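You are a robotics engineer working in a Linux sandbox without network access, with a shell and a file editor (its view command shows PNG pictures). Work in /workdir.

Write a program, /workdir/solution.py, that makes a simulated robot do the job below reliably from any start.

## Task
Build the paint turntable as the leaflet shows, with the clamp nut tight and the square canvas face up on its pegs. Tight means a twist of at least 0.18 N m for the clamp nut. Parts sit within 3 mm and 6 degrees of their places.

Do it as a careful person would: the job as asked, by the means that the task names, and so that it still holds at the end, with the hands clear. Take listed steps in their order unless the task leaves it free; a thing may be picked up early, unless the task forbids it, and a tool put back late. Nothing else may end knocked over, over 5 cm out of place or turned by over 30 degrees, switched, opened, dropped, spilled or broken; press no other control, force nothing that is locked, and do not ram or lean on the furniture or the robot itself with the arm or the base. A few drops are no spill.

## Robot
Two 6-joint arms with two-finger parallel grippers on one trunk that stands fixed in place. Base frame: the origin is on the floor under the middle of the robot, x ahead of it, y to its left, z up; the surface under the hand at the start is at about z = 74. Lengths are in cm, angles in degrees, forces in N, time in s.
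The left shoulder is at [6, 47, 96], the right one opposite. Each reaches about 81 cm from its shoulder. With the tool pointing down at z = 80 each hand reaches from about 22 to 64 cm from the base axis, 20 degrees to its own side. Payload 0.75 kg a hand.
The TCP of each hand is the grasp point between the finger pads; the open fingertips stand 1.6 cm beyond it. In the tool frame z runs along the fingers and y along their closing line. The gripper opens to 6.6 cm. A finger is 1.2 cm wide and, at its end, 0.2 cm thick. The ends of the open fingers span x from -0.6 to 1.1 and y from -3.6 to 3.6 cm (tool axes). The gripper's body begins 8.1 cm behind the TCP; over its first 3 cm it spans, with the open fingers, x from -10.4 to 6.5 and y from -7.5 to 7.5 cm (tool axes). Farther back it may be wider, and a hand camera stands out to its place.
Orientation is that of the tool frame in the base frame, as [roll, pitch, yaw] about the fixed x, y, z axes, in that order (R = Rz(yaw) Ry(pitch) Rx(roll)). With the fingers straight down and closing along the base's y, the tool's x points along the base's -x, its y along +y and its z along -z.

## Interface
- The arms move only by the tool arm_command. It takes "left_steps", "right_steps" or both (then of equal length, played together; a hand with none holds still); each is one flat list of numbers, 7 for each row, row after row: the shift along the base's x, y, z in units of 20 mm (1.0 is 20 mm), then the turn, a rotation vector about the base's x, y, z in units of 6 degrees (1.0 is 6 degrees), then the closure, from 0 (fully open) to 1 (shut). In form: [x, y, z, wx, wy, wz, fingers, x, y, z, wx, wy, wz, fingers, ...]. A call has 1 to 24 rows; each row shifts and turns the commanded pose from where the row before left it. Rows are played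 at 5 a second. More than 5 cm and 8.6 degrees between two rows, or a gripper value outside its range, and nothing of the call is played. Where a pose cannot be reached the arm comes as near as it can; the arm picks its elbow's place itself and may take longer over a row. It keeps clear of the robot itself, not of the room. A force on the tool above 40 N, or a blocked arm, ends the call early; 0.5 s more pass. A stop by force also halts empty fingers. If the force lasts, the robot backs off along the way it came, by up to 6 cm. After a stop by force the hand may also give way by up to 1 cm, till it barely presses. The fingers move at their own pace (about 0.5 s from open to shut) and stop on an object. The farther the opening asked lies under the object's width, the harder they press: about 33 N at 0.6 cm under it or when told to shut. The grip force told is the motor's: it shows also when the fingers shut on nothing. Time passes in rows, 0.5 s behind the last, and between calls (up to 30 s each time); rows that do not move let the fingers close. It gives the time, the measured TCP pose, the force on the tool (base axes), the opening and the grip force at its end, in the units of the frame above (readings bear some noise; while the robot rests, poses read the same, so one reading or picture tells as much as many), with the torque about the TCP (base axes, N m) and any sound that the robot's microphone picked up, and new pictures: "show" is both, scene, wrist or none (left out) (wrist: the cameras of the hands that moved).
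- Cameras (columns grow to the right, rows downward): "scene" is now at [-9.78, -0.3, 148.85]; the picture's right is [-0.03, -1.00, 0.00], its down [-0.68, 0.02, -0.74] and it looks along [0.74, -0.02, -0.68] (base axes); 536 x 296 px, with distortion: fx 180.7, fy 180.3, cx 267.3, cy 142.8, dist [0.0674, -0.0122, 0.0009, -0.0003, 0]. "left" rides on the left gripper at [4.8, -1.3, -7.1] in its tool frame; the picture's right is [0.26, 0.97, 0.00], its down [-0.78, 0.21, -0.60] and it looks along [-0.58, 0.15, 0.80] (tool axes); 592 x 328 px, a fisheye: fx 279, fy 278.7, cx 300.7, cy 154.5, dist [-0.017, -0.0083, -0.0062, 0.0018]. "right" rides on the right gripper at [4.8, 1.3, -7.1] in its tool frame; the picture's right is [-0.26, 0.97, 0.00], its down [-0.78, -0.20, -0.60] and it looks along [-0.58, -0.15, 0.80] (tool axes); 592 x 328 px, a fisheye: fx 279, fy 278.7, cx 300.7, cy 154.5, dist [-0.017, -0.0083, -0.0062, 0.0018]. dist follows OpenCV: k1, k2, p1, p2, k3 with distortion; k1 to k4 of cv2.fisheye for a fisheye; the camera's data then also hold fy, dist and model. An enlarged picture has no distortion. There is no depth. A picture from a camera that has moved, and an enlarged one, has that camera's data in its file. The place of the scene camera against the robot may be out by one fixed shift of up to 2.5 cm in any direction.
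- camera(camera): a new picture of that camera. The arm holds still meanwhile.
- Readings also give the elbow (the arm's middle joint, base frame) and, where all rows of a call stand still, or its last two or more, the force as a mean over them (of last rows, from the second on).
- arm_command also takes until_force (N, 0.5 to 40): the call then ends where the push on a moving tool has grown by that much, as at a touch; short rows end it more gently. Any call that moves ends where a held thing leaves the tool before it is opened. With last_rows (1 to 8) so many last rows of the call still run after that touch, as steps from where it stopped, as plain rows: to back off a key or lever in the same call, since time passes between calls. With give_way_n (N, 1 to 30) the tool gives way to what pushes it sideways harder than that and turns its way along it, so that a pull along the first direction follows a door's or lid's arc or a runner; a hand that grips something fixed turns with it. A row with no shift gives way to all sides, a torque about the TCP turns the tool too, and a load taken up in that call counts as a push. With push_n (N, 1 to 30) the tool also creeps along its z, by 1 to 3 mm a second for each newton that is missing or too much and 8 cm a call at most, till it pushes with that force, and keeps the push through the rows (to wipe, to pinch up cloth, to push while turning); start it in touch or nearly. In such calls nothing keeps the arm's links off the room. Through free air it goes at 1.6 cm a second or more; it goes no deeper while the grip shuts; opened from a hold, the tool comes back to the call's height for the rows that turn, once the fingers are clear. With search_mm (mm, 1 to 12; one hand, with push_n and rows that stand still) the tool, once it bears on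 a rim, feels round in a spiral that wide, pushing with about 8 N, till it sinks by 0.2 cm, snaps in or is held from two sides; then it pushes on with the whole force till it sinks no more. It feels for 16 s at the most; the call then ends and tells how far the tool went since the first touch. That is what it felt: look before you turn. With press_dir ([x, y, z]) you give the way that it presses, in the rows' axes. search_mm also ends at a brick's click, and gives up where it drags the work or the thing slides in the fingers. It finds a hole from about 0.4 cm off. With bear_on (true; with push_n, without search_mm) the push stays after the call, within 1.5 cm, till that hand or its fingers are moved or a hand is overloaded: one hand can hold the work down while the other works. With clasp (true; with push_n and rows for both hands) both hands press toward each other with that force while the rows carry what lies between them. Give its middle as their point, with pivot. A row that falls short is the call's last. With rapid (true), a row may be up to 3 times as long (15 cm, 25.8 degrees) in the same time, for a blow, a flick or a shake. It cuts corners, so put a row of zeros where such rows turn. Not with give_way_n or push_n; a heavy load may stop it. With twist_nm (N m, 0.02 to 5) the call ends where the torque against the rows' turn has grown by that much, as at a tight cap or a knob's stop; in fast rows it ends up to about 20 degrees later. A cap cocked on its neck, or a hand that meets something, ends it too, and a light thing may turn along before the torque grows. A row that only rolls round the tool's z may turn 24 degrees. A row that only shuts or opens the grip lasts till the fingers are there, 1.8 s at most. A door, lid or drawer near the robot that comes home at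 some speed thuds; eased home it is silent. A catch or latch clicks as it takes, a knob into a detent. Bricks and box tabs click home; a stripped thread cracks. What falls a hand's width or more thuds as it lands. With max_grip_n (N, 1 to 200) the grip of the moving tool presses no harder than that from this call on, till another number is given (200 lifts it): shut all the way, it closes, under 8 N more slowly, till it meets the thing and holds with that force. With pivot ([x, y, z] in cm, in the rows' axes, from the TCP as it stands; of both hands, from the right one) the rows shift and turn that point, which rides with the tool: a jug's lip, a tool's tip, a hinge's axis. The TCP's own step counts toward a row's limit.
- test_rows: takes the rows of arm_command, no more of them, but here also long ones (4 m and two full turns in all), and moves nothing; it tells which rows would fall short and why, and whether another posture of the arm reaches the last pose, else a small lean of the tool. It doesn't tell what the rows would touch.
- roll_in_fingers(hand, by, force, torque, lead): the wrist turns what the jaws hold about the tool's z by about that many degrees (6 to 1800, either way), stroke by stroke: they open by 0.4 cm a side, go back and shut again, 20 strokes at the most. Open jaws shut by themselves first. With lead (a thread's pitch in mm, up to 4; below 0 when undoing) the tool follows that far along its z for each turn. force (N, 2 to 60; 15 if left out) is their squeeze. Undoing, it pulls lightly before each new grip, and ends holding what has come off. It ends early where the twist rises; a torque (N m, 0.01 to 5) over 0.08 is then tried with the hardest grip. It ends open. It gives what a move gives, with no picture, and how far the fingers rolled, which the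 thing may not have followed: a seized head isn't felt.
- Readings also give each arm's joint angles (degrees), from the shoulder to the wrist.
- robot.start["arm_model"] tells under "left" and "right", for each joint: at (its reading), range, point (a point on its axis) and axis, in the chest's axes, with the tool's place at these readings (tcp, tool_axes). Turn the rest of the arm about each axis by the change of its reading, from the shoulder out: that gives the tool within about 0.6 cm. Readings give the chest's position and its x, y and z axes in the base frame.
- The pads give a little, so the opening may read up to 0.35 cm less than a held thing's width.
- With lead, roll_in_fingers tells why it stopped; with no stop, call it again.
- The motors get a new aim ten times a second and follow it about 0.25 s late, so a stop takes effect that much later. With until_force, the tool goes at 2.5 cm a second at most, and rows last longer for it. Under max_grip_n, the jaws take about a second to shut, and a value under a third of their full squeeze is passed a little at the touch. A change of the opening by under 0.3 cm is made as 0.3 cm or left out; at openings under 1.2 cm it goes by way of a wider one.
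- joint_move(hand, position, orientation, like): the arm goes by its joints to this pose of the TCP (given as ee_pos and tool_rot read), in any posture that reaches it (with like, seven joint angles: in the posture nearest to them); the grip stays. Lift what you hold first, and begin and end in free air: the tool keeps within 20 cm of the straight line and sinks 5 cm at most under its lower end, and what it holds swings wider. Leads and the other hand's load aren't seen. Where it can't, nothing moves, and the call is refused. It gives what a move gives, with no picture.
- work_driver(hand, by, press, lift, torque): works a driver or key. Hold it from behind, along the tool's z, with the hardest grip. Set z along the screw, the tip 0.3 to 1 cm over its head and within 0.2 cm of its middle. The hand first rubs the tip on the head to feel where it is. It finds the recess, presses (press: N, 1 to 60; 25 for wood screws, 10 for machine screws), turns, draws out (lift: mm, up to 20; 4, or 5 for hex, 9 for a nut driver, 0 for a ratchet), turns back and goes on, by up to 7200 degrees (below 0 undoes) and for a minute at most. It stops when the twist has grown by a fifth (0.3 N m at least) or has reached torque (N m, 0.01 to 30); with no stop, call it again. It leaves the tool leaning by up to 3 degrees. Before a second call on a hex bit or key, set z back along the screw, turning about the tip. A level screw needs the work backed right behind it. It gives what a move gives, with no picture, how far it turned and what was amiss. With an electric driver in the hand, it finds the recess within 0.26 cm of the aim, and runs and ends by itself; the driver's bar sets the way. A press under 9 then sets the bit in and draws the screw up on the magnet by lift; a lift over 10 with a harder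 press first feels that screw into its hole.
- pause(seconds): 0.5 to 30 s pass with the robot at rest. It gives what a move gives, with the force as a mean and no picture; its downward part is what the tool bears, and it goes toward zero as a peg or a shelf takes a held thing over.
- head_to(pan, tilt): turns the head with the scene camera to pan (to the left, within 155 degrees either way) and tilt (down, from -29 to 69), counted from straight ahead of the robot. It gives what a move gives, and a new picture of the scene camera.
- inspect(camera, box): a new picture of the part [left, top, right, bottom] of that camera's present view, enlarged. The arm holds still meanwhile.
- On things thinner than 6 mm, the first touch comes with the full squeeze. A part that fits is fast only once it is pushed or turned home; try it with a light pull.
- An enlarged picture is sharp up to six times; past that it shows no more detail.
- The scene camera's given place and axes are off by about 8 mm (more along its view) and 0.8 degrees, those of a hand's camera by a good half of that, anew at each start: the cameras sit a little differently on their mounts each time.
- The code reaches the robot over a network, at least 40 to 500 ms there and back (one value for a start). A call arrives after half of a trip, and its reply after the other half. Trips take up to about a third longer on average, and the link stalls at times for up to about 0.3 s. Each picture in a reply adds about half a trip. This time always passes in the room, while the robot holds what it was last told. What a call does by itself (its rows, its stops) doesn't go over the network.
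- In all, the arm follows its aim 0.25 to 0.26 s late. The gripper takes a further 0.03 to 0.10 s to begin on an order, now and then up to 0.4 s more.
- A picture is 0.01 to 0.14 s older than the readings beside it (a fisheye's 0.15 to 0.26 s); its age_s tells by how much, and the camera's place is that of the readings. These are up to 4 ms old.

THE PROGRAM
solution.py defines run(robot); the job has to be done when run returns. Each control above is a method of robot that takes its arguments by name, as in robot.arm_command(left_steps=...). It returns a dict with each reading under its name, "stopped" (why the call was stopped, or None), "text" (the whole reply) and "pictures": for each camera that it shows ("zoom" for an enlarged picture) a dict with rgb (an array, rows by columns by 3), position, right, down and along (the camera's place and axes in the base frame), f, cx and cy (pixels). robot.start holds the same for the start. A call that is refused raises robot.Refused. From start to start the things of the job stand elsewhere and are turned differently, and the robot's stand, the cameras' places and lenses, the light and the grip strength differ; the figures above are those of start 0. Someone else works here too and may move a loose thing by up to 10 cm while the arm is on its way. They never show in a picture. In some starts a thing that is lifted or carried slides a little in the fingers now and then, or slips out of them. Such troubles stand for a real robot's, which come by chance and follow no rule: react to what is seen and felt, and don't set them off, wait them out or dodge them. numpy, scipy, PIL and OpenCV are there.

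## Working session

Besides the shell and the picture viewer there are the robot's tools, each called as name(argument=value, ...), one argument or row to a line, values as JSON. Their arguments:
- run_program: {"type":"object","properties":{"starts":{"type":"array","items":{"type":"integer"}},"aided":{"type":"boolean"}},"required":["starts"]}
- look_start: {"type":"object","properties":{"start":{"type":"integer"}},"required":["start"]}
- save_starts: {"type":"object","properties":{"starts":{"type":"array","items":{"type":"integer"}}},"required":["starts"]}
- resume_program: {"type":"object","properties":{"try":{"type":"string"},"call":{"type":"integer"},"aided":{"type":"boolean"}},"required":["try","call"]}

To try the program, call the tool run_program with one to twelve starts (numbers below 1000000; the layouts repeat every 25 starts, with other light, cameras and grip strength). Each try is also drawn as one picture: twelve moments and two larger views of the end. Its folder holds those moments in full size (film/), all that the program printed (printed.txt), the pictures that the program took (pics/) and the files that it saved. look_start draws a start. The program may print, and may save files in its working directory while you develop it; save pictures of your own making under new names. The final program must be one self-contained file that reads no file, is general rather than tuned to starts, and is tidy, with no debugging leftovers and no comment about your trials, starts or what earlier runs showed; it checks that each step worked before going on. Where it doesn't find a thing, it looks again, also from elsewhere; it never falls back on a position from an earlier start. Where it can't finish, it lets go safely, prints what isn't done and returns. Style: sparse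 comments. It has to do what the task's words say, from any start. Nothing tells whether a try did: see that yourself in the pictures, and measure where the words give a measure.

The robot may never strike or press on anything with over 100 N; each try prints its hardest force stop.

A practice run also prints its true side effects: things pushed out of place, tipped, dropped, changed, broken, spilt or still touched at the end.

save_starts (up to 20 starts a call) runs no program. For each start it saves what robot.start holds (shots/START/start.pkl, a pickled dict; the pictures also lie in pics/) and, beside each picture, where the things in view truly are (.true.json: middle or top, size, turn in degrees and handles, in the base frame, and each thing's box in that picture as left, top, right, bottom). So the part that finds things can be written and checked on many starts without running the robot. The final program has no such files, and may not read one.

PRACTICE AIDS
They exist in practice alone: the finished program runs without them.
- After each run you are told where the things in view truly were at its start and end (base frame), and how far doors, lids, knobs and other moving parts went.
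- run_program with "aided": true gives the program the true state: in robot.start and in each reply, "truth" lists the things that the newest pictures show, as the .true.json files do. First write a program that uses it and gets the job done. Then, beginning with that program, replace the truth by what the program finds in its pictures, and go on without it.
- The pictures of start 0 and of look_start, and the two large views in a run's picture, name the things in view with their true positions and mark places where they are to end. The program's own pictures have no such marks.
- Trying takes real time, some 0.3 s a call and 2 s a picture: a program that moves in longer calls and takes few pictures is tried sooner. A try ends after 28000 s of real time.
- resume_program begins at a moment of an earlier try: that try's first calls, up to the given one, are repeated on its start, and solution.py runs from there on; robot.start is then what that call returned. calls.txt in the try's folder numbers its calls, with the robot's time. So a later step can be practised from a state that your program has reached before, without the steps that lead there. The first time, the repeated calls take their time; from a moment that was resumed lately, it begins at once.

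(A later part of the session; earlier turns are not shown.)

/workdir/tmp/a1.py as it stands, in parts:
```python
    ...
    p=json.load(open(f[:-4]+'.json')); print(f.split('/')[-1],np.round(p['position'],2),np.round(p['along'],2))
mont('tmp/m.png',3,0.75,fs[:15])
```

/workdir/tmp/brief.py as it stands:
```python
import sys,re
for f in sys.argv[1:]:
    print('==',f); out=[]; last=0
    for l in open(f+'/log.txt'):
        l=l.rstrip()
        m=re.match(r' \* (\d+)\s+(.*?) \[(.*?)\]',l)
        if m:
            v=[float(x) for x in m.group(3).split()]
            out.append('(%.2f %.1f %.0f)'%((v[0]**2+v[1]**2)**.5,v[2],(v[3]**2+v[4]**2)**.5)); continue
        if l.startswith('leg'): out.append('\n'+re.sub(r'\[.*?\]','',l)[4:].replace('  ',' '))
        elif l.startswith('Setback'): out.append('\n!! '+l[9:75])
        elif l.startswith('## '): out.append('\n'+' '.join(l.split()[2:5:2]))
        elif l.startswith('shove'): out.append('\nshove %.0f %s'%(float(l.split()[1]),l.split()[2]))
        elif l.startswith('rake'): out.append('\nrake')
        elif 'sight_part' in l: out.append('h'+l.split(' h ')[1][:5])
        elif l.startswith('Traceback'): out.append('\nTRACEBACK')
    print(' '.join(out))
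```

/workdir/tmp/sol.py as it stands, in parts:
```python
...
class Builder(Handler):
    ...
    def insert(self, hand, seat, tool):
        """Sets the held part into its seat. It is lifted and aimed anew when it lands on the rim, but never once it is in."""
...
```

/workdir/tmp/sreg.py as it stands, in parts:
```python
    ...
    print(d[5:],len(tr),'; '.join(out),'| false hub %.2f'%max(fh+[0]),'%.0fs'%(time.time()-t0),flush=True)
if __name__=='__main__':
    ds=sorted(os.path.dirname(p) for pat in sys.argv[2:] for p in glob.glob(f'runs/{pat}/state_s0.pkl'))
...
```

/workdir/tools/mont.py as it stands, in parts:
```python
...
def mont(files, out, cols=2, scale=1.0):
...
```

```bash
cd /workdir && for s in 60 37; do echo == $s; sed -n '/checkpoint s6/,/a peg has left/p' runs/076_start$s/log.txt | grep -v -E 'check_base|spot|sight_built|witness' | sed -E 's/ [0-9.]+s$//' | cut -c1-170; done
```

```text
== 60
## checkpoint s6 call 573 clock 1183.7
leg peg right [-0.2   0.    3.33] lean 18 True 0.0 [ 45.14 -20.2   80.41]
   pick 588 True gap 2.16 score 0.78 crooked False [ 0.2   0.07  0.15 -1.6   1.15  0.54]
   check_rotor 0.82[ 0.13 -0.24  2.71  0.61 -1.24 84.91]
 * 592  peg [-0.22  0.05  3.    0.2  -0.03  0.  ] 0.73 gap 2.24 [ 45.14 -20.32  85.52] [([44.9, -20.4, 85.5], 39.0, 0)]
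   check_rotor 0.78[ 0.16 -0.13  2.73 -0.01 -1.36 84.8 ]
 * 595  peg [-0.15  0.04  1.48 -0.11  0.22 -0.  ] 0.73 gap 2.24 [ 45.27 -20.29  83.97] [([45.0, -20.4, 83.9], 39.0, 0)]
   check_rotor 0.79[ 0.03 -0.01  2.83 -0.42 -0.51 84.3 ]
 * 601  peg [ 0.01 -0.06  0.41 -1.03  0.76 -0.01] 0.73 gap 2.23 [ 45.4  -20.33  82.96] [([45.2, -20.4, 82.9], 39.0, 1)]
   check_rotor 0.77[ 0.03  0.01  2.84 -0.19 -0.39 84.59]
   sight_part 605 peg h -0.04 score 0.75[([45.2, -20.4, 82.4], 39.0, 0)]
leg peg left [-0.58  0.    3.16] lean 42 True 0.0 [46.7  -7.58 80.43]
   pick 613 False
leg peg left [-0.58  0.    3.16] lean 42 True 0.0 [46.7  -7.58 80.43]
   pick 624 True gap 2.14 score 0.65 crooked False [-0.   -0.12 -0.31 -0.97  0.13  0.93]
   check_rotor 0.71[ 0.05 -0.02  2.75 -0.29 -0.65 84.68]
 * 629  peg [-0.39  0.1   2.55 -1.23  0.2  -0.01] 0.70 gap 2.22 [46.37 -7.33 85.35] [([46.0, -7.5, 85.1], 179.0, 1)]
   check_rotor 0.70[ 0.05 -0.04  2.81  0.   -0.17 84.49]
 * 635  peg [-0.    0.03  1.57 -0.88 -0.84 -0.01] 0.70 gap 2.22 [46.74 -7.41 84.34] [([46.3, -7.6, 84.0], 179.0, 1)]
   check_rotor 0.59[ 0.1  -0.06  2.66  0.91 -0.51 88.54]
 * 642  peg [ 0.01 -0.01  0.44 -0.98 -0.06 -0.  ] 0.72 gap 2.22 [46.37 -7.4  83.22] [([46.0, -7.6, 82.9], 179.0, 1)]
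   check_rotor 0.61[ 0.15  0.11  2.65 -0.51 -0.52 88.36]
   sight_part 646 peg h -0.06 score 0.69[([46.0, -7.6, 82.4], 178.0, 0)]
leg peg left [-0.46  0.    3.23] lean 34 True -45.0 [41.71 -9.15 80.59]
shove -45.0 right 0.5235987755982988 27
   check_rotor 0.68[ 0.1   0.01  2.82 -0.25 -0.44 43.53]
leg peg left [-0.46  0.    3.23] lean 34 True 0.0 [41.52 -9.13 80.23]
   pick 663 True gap 2.16 score 0.59 crooked False [ 0.01 -0.12 -0.05 -1.59  0.2   1.33]
   check_rotor 0.75[ 0.12  0.09  2.83 -0.41 -0.   43.04]
 * 668  peg [-0.41  0.48  2.46 -0.32  0.64 -0.  ] 0.67 gap 2.24 [41.24 -8.8  85.16] [([41.0, -8.8, 84.9], 103.0, 1)]
   check_rotor 0.75[ 0.08  0.04  2.84 -0.26 -0.11 43.29]
 * 672  peg [ 0.02  0.09  1.4  -0.26  0.23 -0.  ] 0.66 gap 2.24 [41.62 -9.21 84.08] [([41.4, -9.2, 83.9], 103.0, 0)]
   check_rotor 0.73[ 0.03 -0.02  2.84 -0.24 -0.12 43.17]
 * 683  peg [ 0.   -0.01  0.4  -4.3  -1.41 -0.06] 0.67 gap 2.24 [41.56 -9.13 83.08] [([41.3, -9.2, 82.8], 105.0, 5)]
   check_rotor 0.67[ 0.02  0.    2.83 -0.24 -0.24 43.23]
   sight_part 687 peg h -0.02 score 0.70[([41.4, -9.4, 82.4], 107.0, 0)]
leg peg left [-0.46  0.    3.23] lean 34 True 180.0 [41.61 -9.26 80.52]
shove -100.0 right 1.4606979693273288 16
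   check_rotor 0.68[  0.01   0.05   2.81   0.54   0.24 -54.31]
shove -82.46985716191301 right 0.7572903555816838 20
   check_rotor 0.78[   0.07    0.09    2.83    0.81   -0.04 -139.92]
leg peg left [-0.46  0.    3.23] lean 34 True 0.0 [41.77 -8.79 80.25]
   pick 712 True gap 2.14 score 0.71 crooked False [-0.01  0.05 -0.25 -0.78  0.19  0.53]
   check_rotor 0.64[   0.09    0.09    2.83   -0.25    0.07 -140.44]
 * 717  peg [-0.51  0.32  2.43  0.01 -0.16 -0.  ] 0.63 gap 2.23 [41.39 -8.7  85.14] [([41.2, -8.7, 84.9], -82.0, 0)]
   check_rotor 0.63[   0.07    0.04    2.83   -0.05   -0.1  -140.25]
 * 725  peg [-0.13  0.02  1.46 -0.73 -0.28 -0.01] 0.65 gap 2.23 [41.78 -9.01 84.18] [([41.6, -9.0, 83.9], -82.0, 0)]
   check_rotor 0.58[   0.1    -0.      2.82   -0.06    0.12 -140.19]
 * 736  peg [ 0.01 -0.08  0.43 -2.55 -0.56 -0.03] 0.67 gap 2.23 [41.9  -9.1  83.14] [([41.7, -9.1, 82.9], -80.0, 2)]
   check_rotor 0.62[   0.12    0.15    2.84   -0.29   -0.11 -140.47]
   sight_part 740 peg h -0.08 score 0.66[([41.7, -9.2, 82.4], -79.0, 0)]
shove 5.462116020843663 right 0.8320934552057857 36
   check_rotor 0.67[   0.05   -0.02    2.84    0.53   -0.09 -134.92]
Setback: a peg has left its hole
== 37
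## checkpoint s6 call 503 clock 879.7
leg peg left [-0.33  0.    3.29] lean 26 True 0.0 [50.23  2.71 80.48]
   pick 515 True gap 2.16 score 0.68 crooked False [ 0.02 -0.03 -0.07 -1.06 -1.21  0.46]
   check_rotor 0.83[-0.02 -0.01  2.83 -0.04  0.49 98.02]
 * 519  peg [-0.24 -0.23  3.06  0.76 -1.16  0.  ] 0.64 gap 2.24 [50.03  2.43 85.61] [([49.6, 2.1, 85.5], -83.0, 1)]
   check_rotor 0.75[-0.11 -0.04  2.83  0.02  0.33 98.34]
 * 522  peg [-0.05 -0.09  1.77  0.04  0.19 -0.  ] 0.66 gap 2.24 [50.27  2.59 84.33] [([49.8, 2.2, 84.2], -83.0, 1)]
   check_rotor 0.81[-0.02  0.    2.82 -0.17  0.47 99.34]
 * 528  peg [ 0.03  0.    0.41  0.64  0.5  -0.  ] 0.69 gap 2.24 [50.23  2.64 82.93] [([49.8, 2.3, 82.9], -83.0, 1)]
   check_rotor 0.76[-0.    0.01  2.83  0.01  0.45 99.34]
   sight_part 532 peg h -0.02 score 0.70[([49.7, 2.3, 82.4], -84.0, 0)]
leg peg left [-0.46  0.    3.23] lean 34 True 0.0 [44.94 -4.7  80.4 ]
   pick 535 False
leg peg left [-0.69  0.    3.07] lean 50 True 0.0 [44.94 -4.7  80.4 ]
   pick 547 True gap 2.14 score 0.65 crooked False [ 0.05 -0.01 -0.06  0.17  0.9  -0.22]
   check_rotor 0.80[ 0.01  0.13  2.85 -0.05  0.37 99.88]
 * 552  peg [-0.35 -0.29  2.93 -0.38  0.63  0.  ] 0.67 gap 2.24 [44.74 -4.9  85.56] [([44.1, -5.4, 85.4], -99.0, 1)]
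   check_rotor 0.77[-0.1   0.18  2.84 -0.47  0.08 99.43]
 * 556  peg [-0.08 -0.08  1.57  0.01 -0.2  -0.  ] 0.63 gap 2.24 [44.98 -4.71 84.21] [([44.3, -5.2, 84.0], -99.0, 0)]
   check_rotor 0.76[-0.08  0.11  2.84 -0.19  0.03 98.43]
 * 562  peg [ 0.01 -0.06  0.43  0.14 -0.09  0.  ] 0.65 gap 2.24 [45.02 -4.59 83.06] [([44.4, -5.1, 82.9], -99.0, 0)]
   check_rotor 0.72[-0.11  0.13  2.8  -0.37 -0.01 98.3 ]
   sight_part 566 peg h -0.04 score 0.76[([44.4, -5.1, 82.4], -99.0, 0)]
leg peg left [-0.79  0.    2.97] lean 58 True 90.0 [50.36  2.8  80.54]
shove 90.0 left 3.9103671529124386 3
   check_rotor 0.82[  -0.     -0.04    2.82    0.65   -0.26 -172.02]
leg peg left [-0.79  0.    2.97] lean 58 True 0.0 [50.25  2.66 80.46]
   pick 584 True gap 2.16 score 0.35 crooked False [ 0.05 -0.11  0.01  0.12  5.58  0.89]
   check_rotor 0.76[  -0.17   -0.2     2.73    1.39   -0.34 -171.96]
 * 589  peg [ 0.02  0.08  2.95 -4.01 -1.72 -0.03] 0.68 gap 2.24 [50.05  2.9  85.67] [([49.8, 2.6, 85.4], 177.0, 5)]
   check_rotor 0.75[  -0.14   -0.07    2.85    0.57    0.15 -171.68]
 * 593  peg [-0.07  0.11  1.6  -0.11 -0.47 -0.  ] 0.66 gap 2.24 [50.02  2.76 84.32] [([49.7, 2.4, 84.1], 177.0, 1)]
   check_rotor 0.80[  -0.13    0.05    2.79    0.49   -0.36 -170.15]
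 * 599  peg [-0.03 -0.03  0.4  -2.17  0.04 -0.01] 0.69 gap 2.24 [49.9  2.7 83.1] [([49.6, 2.4, 82.9], 178.0, 3)]
   check_rotor 0.58[  -0.13   -0.01    2.85    0.64    0.03 -170.02]
   sight_part 603 peg h -0.03 score 0.73[([49.6, 2.2, 82.4], 178.0, 0)]
leg peg left [-0.46  0.    3.23] lean 34 True 90.0 [49.9   2.66 80.58]
shove 90.0 left 3.756829938510342 3
   check_rotor 0.77[ -0.04   0.05   2.87   0.1    0.01 -80.52]
leg peg left [-0.46  0.    3.23] lean 34 True 0.0 [50.03  2.64 80.51]
   pick 621 True gap 2.16 score 0.72 crooked False [ 0.06  0.02 -0.27 -1.11  1.24  0.85]
   check_rotor 0.70[  0.17  -0.09   2.89   0.18   0.08 -80.39]
 * 625  peg [-0.4  -0.17  3.01 -0.62  0.12 -0.  ] 0.71 gap 2.24 [49.87  2.59 85.63] [([49.3, 2.1, 85.5], -100.0, 0)]
   check_rotor 0.77[  0.03  -0.02   2.85   0.21  -0.2  -80.79]
 * 630  peg [ 0.06  0.04  1.56  0.19 -0.47 -0.  ] 0.69 gap 2.24 [50.31  2.71 84.2 ] [([49.7, 2.3, 84.1], -100.0, 1)]
   check_rotor 0.71[  0.09  -0.     2.79   0.22  -0.12 -78.88]
 * 637  peg [-0.    0.02  0.41  0.95  6.88  0.02] 0.73 gap 2.24 [50.33  2.72 83.03] [([49.7, 2.2, 82.9], -100.0, 7)]
   check_rotor 0.65[  0.11  -0.04   2.88  -0.     0.56 -78.34]
   sight_part 641 peg h -0.06 score 0.68[([49.5, 2.2, 82.4], -96.0, 0)]
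shove -56.66833483299858 right 1.739394752565734 12
   check_rotor 0.72[  -0.04    0.02    2.86    0.79   -0.12 -139.15]
shove 4.139854157843529 right 1.0898284777666818 26
   check_rotor 0.68[   0.04    0.06    2.8     0.45    0.55 -135.88]
Setback: a peg has left its hole
```

```bash
cd /workdir && cat > tools/pics.py <<'E'
"""python tools/pics.py RUN FROM TO [filter] [cols] [scale]: montage of the pictures taken in these calls -> tmp/m.png"""
import sys,glob,os,cv2
sys.path.insert(0,'/workdir')
from tools.mont import mont
def pics(run):
    calls=[int(l.split()[0]) for l in open(run+'/calls.txt') if l.split()[-1] in ('camera','inspect','head_to')]
    fs=sorted([f for f in glob.glob(run+'/pics/*.png') if int(os.path.basename(f).split('_')[0])>0],key=lambda f:int(os.path.basename(f).split('_')[0]))
    assert len(calls)==len(fs),(len(calls),len(fs))
    return dict(zip(calls,fs))
if __name__=='__main__':
    run,a,b=sys.argv[1],int(sys.argv[2]),int(sys.argv[3]); flt=(sys.argv[4] if len(sys.argv)>4 else 'left,right').split(',')
    ims=[]
    for n,f in pics(run).items():
        if a<=n<=b and any(k in os.path.basename(f) for k in flt):
            im=cv2.imread(f); cv2.putText(im,str(n),(60,30),0,1,(0,255,255),2); ims.append(im)
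    print(len(ims)); mont(ims,'tmp/m.png',int(sys.argv[5]) if len(sys.argv)>5 else 3,float(sys.argv[6]) if len(sys.argv)>6 else 0.7)
E
python tools/pics.py runs/076_start60 626 746 left,right 4 0.6
```

```text
18
```

View /workdir/tmp/m.png

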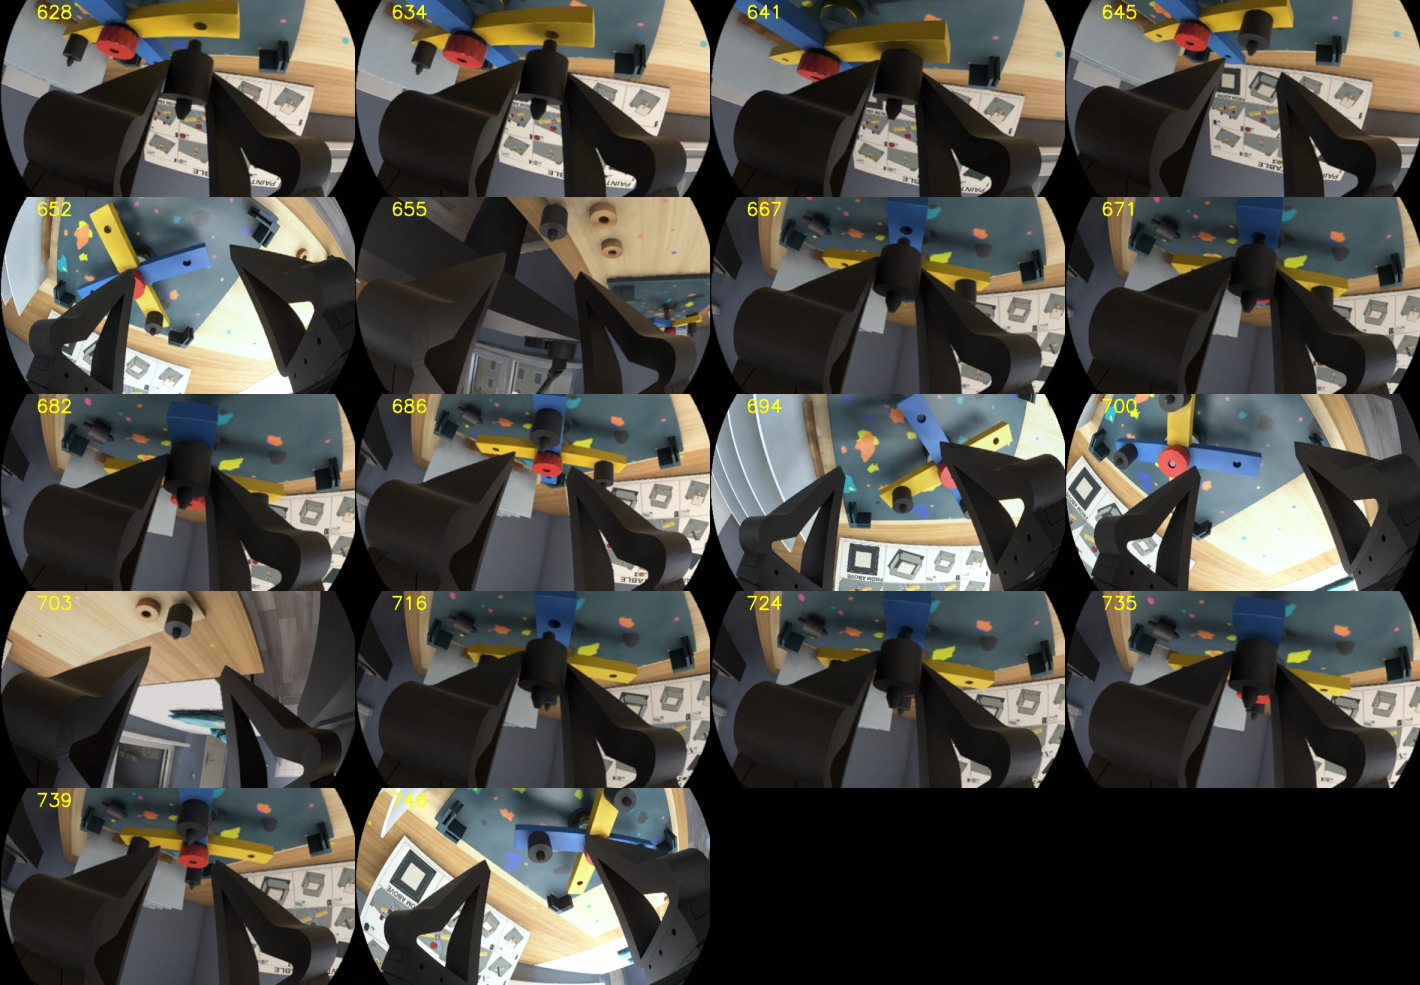

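```bash
cd /workdir && python tools/pics.py runs/076_start37 564 654 left,right 4 0.6; sed -n '628,646p' runs/076_start60/calls.txt | tr '\n' ';'
```

```text
15
628 1308.9 s camera;629 1309.5 s inspect;630 1312.1 s arm_command;631 1314.0 s arm_command;632 1315.7 s arm_command;633 1317.4 s arm_command;634 1317.8 s camera;635 1318.4 s inspect;636 1321.4 s arm_command;637 1323.1 s arm_command;638 1324.8 s arm_command;639 1326.5 s arm_command;640 1328.2 s arm_command;641 1328.6 s camera;642 1329.2 s inspect;643 1331.6 s arm_command;644 1333.8 s arm_command;645 1334.2 s camera;646 1334.8 s inspect;
```

View /workdir/tmp/m.png

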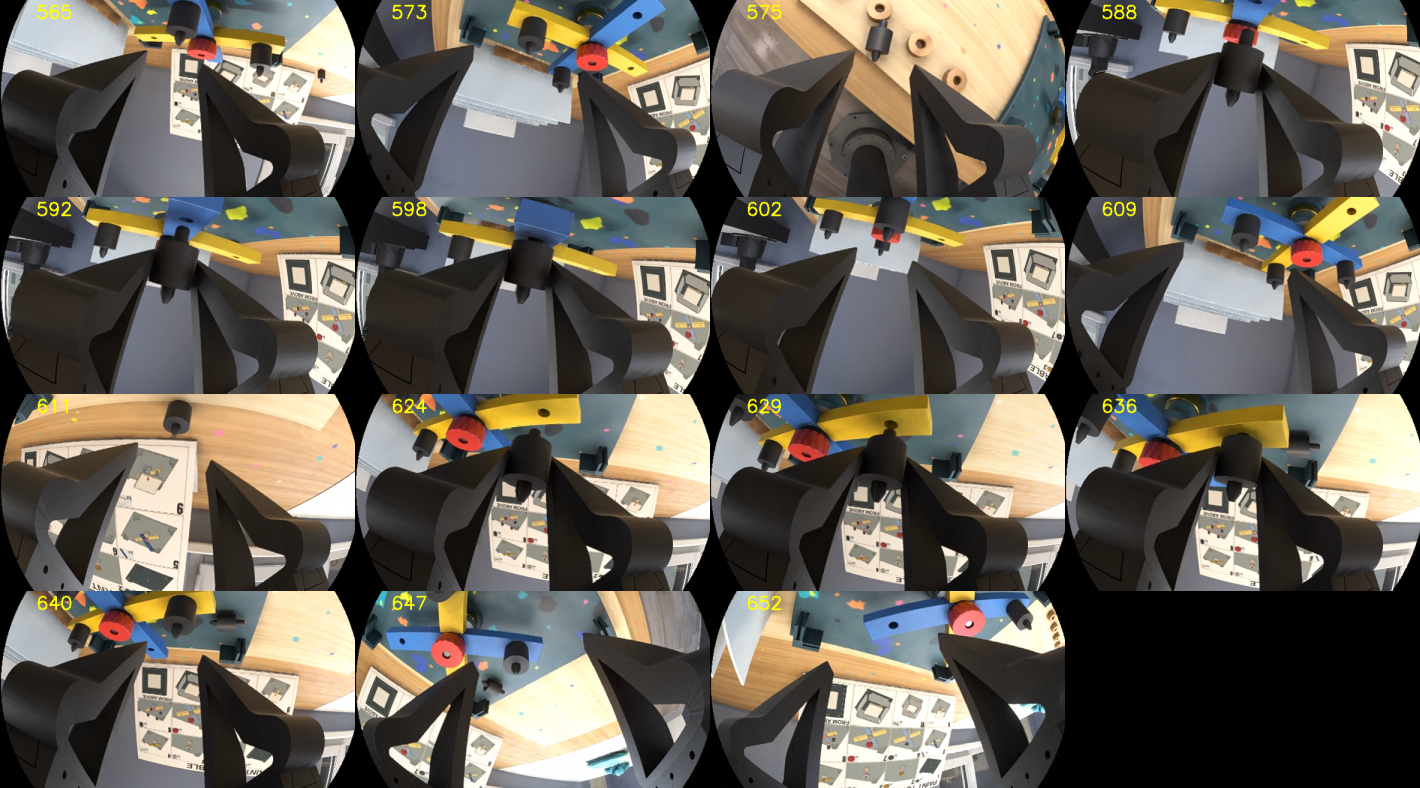

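```bash
cd /workdir && python tmp/brief.py runs/076_start43 | cut -c1-520 | head -17; python tmp/brief.py runs/076_start37 | cut -c1-300 | head -24; python tmp/brief.py runs/076_start86 | cut -c1-300 | head -16
```

```text
== runs/076_start43

s0 54 
thrust bearing left lean 26 True 0.0  (0.59 4.2 1) (0.07 3.5 0) (0.06 2.6 1) h2.67  h2.58  h-0.07 
s1 136 
hub left lean 34 True 0.0  (0.40 3.3 0) (0.02 2.2 0) (0.10 0.7 2) h0.12  
s2 175 
yellow arm left lean 26 True 0.0  (0.69 4.9 1) (0.05 1.5 0) (0.19 1.2 1) (0.44 1.7 1) (0.02 1.3 0) (0.26 1.4 1) (0.09 1.2 2) (0.13 1.6 0) (0.24 1.3 1) (0.05 1.6 0) (0.11 1.2 1) (0.05 1.5 0) (0.14 1.2 2) (0.13 1.7 1) (0.21 1.2 1) (0.10 1.6 2) (0.15 1.5 5) (0.34 1.6 1) (0.16 1.2 1) (0.24 1.8 1) (0.03 1.2 2) (0.08 1.6 0) (0.12 1.3 1) (0.03 1.6 0) (0.13 1.2 1) (0.05 1.6 1) (0.28 1.3 4) (0.04 1.6 1) (0.04 0.0 0) h-0.01 
s3 424 
blue arm left lean 26 True 45.0  
shove 45 left 
blue arm left lean 26 True 0.0  (0.29 4.2 3) (0.07 1.5 1) (0.14 0.6 1) (0.14 1.0 1) (0.07 0.0 1) h0.01  
s4 482 
washer left  
washer left lean 34 True 0.0  (0.20 3.7 0) (0.05 2.0 0) (0.15 1.5 1) (0.06 2.0 1) (0.21 1.3 0) (0.05 2.0 1) (0.05 0.9 0) h0.05  
s5 568 
clamp nut left lean 34 True 0.0  (0.04 3.0 0) (0.17 1.5 1) (0.05 0.8 1) h0.80  h0.76  h0.52  h0.30  h0.17  h0.14  h0.06  h0.01  
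== runs/076_start37

s0 54 
thrust bearing left lean 34 True 0.0  (0.19 4.6 1) (0.06 3.2 0) (0.04 2.5 5) h2.44  h2.55  h-0.00 
s1 117 
hub left lean 34 True 0.0  (0.34 3.4 1) (0.04 2.0 0) (0.05 0.5 0) h0.04  
s2 159 
yellow arm left lean 30 True 0.0  (0.28 4.9 1) (0.13 1.5 1) (0.06 0.2 0) h0.05  
s3 203 
blue arm left lean 18 False 0.0  
!! no clear way for the left hand 
!! the left arm was stopped: stopped in row 5 (left hand): the held t 
blue arm left lean 18 False 0.0  
!! no clear way for the left hand 
blue arm left lean 26 True 90.0  
shove 90 left 
blue arm left lean 26 True 0.0  (0.29 4.0 2) (0.08 1.4 1) (0.23 0.6 0) (0.06 1.0 1) (0.10 0.6 1) (0.01 0.9 1) (0.14 0.1 0) h-0.00 
s4 324 
washer left lean 42 True 0.0  (0.36 3.4 0) (0.08 2.1 0) (0.12 1.2 1) h0.08  
s5 355 
clamp nut left lean 42 True 0.0  (0.12 2.9 0) (0.12 1.7 1) (0.01 0.8 1) h0.81  h0.74  h0.53  h0.32  h0.17  h0.07  h0.07  
s6 503 
peg left lean 26 True 0.0  (0.33 3.1 1) (0.10 1.8 0) (0.03 0.4 1) h-0.02 
peg left lean 34 True 0.0  
== runs/076_start86

s0 54 
thrust bearing left lean 34 True 0.0  (0.58 4.3 1) (0.09 3.4 0) (0.04 2.6 7) h2.51  h2.46  h-0.02 
s1 123 
hub left  
hub right lean 26 True 0.0  (0.21 3.3 0) (0.12 2.1 1) (0.04 0.5 2) h0.08  
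s2 189 
yellow arm left lean 26 True 0.0  (0.51 4.6 0) (0.06 1.4 0) (0.03 0.1 1) h0.01  
s3 232 
rake 
blue arm left lean 18 True 90.0  
shove 90 left 
blue arm left lean 18 True 0.0  (0.62 4.2 1) (0.26 1.5 1) (0.16 0.7 0) (0.05 1.0 2) (0.02 0.6 2) (0.06 1.0 1) (0.05 0.1 1) h0.02  
s4 309 
washer left lean 34 True 0.0  (0.32 3.4 0) (0.02 2.1 0) (0.06 1.1 1) h0.00  
```

```bash
cd /workdir && wc -l src/*.py && cat ed.py
```

```text
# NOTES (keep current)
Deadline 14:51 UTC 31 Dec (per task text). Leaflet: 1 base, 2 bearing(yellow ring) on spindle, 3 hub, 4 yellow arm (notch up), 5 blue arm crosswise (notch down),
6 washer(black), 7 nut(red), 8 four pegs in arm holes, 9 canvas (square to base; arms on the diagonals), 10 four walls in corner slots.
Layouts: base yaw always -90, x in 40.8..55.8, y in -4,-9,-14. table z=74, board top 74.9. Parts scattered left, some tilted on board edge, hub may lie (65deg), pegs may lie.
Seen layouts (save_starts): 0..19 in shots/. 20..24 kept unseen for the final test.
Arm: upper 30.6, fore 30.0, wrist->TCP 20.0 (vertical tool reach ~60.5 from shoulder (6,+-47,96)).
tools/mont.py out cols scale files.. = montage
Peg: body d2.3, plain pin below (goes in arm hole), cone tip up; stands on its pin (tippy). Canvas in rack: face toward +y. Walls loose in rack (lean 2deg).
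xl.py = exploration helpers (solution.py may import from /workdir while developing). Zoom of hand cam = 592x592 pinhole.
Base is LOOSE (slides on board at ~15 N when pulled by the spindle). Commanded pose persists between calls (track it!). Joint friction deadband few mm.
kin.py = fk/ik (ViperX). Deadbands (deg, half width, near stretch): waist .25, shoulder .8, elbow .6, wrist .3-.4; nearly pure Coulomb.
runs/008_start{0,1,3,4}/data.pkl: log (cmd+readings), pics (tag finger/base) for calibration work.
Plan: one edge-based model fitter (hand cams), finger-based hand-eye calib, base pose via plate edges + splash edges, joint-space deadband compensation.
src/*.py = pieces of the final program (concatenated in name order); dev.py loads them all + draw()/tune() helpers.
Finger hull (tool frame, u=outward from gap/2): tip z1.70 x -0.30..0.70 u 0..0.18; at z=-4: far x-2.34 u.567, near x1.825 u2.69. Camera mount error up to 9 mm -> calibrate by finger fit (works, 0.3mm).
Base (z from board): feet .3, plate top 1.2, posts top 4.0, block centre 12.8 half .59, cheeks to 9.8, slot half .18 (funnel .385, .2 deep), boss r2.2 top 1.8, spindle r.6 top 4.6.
Joints creep toward the command (tau~25 s) and the READINGS FOLLOW it (no hidden backlash; true-read const to 0.2mm). Picture is 0.22 s old: wait 0.5 s extra after a move. Fisheye centre -0.5 px.
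   112 src/a_geom.py
   169 src/b_solid.py
   193 src/c_models.py
   165 src/d_vision.py
   172 src/d_wfind.py
   213 src/e_arm.py
   106 src/f_hand.py
   211 src/g_bench.py
   368 src/h_handle.py
   337 src/i_build.py
   138 src/j_nut.py
   128 src/k_panels.py
   192 src/l_job.py
  2504 total
def sub(f,a,b):
    f='/workdir/src/'+f if '/' not in f else f
    s=open(f).read(); assert s.count(a)==1,(f,s.count(a),a); open(f,'w').write(s.replace(a,b))
def cut(f,a,b,new):
    """replace from marker a up to (not incl.) marker b (None: to the end)"""
    f='/workdir/src/'+f
    s=open(f).read(); i=s.index(a); j=len(s) if b is None else s.index(b,i+1); open(f,'w').write(s[:i]+new+s[j:])
```

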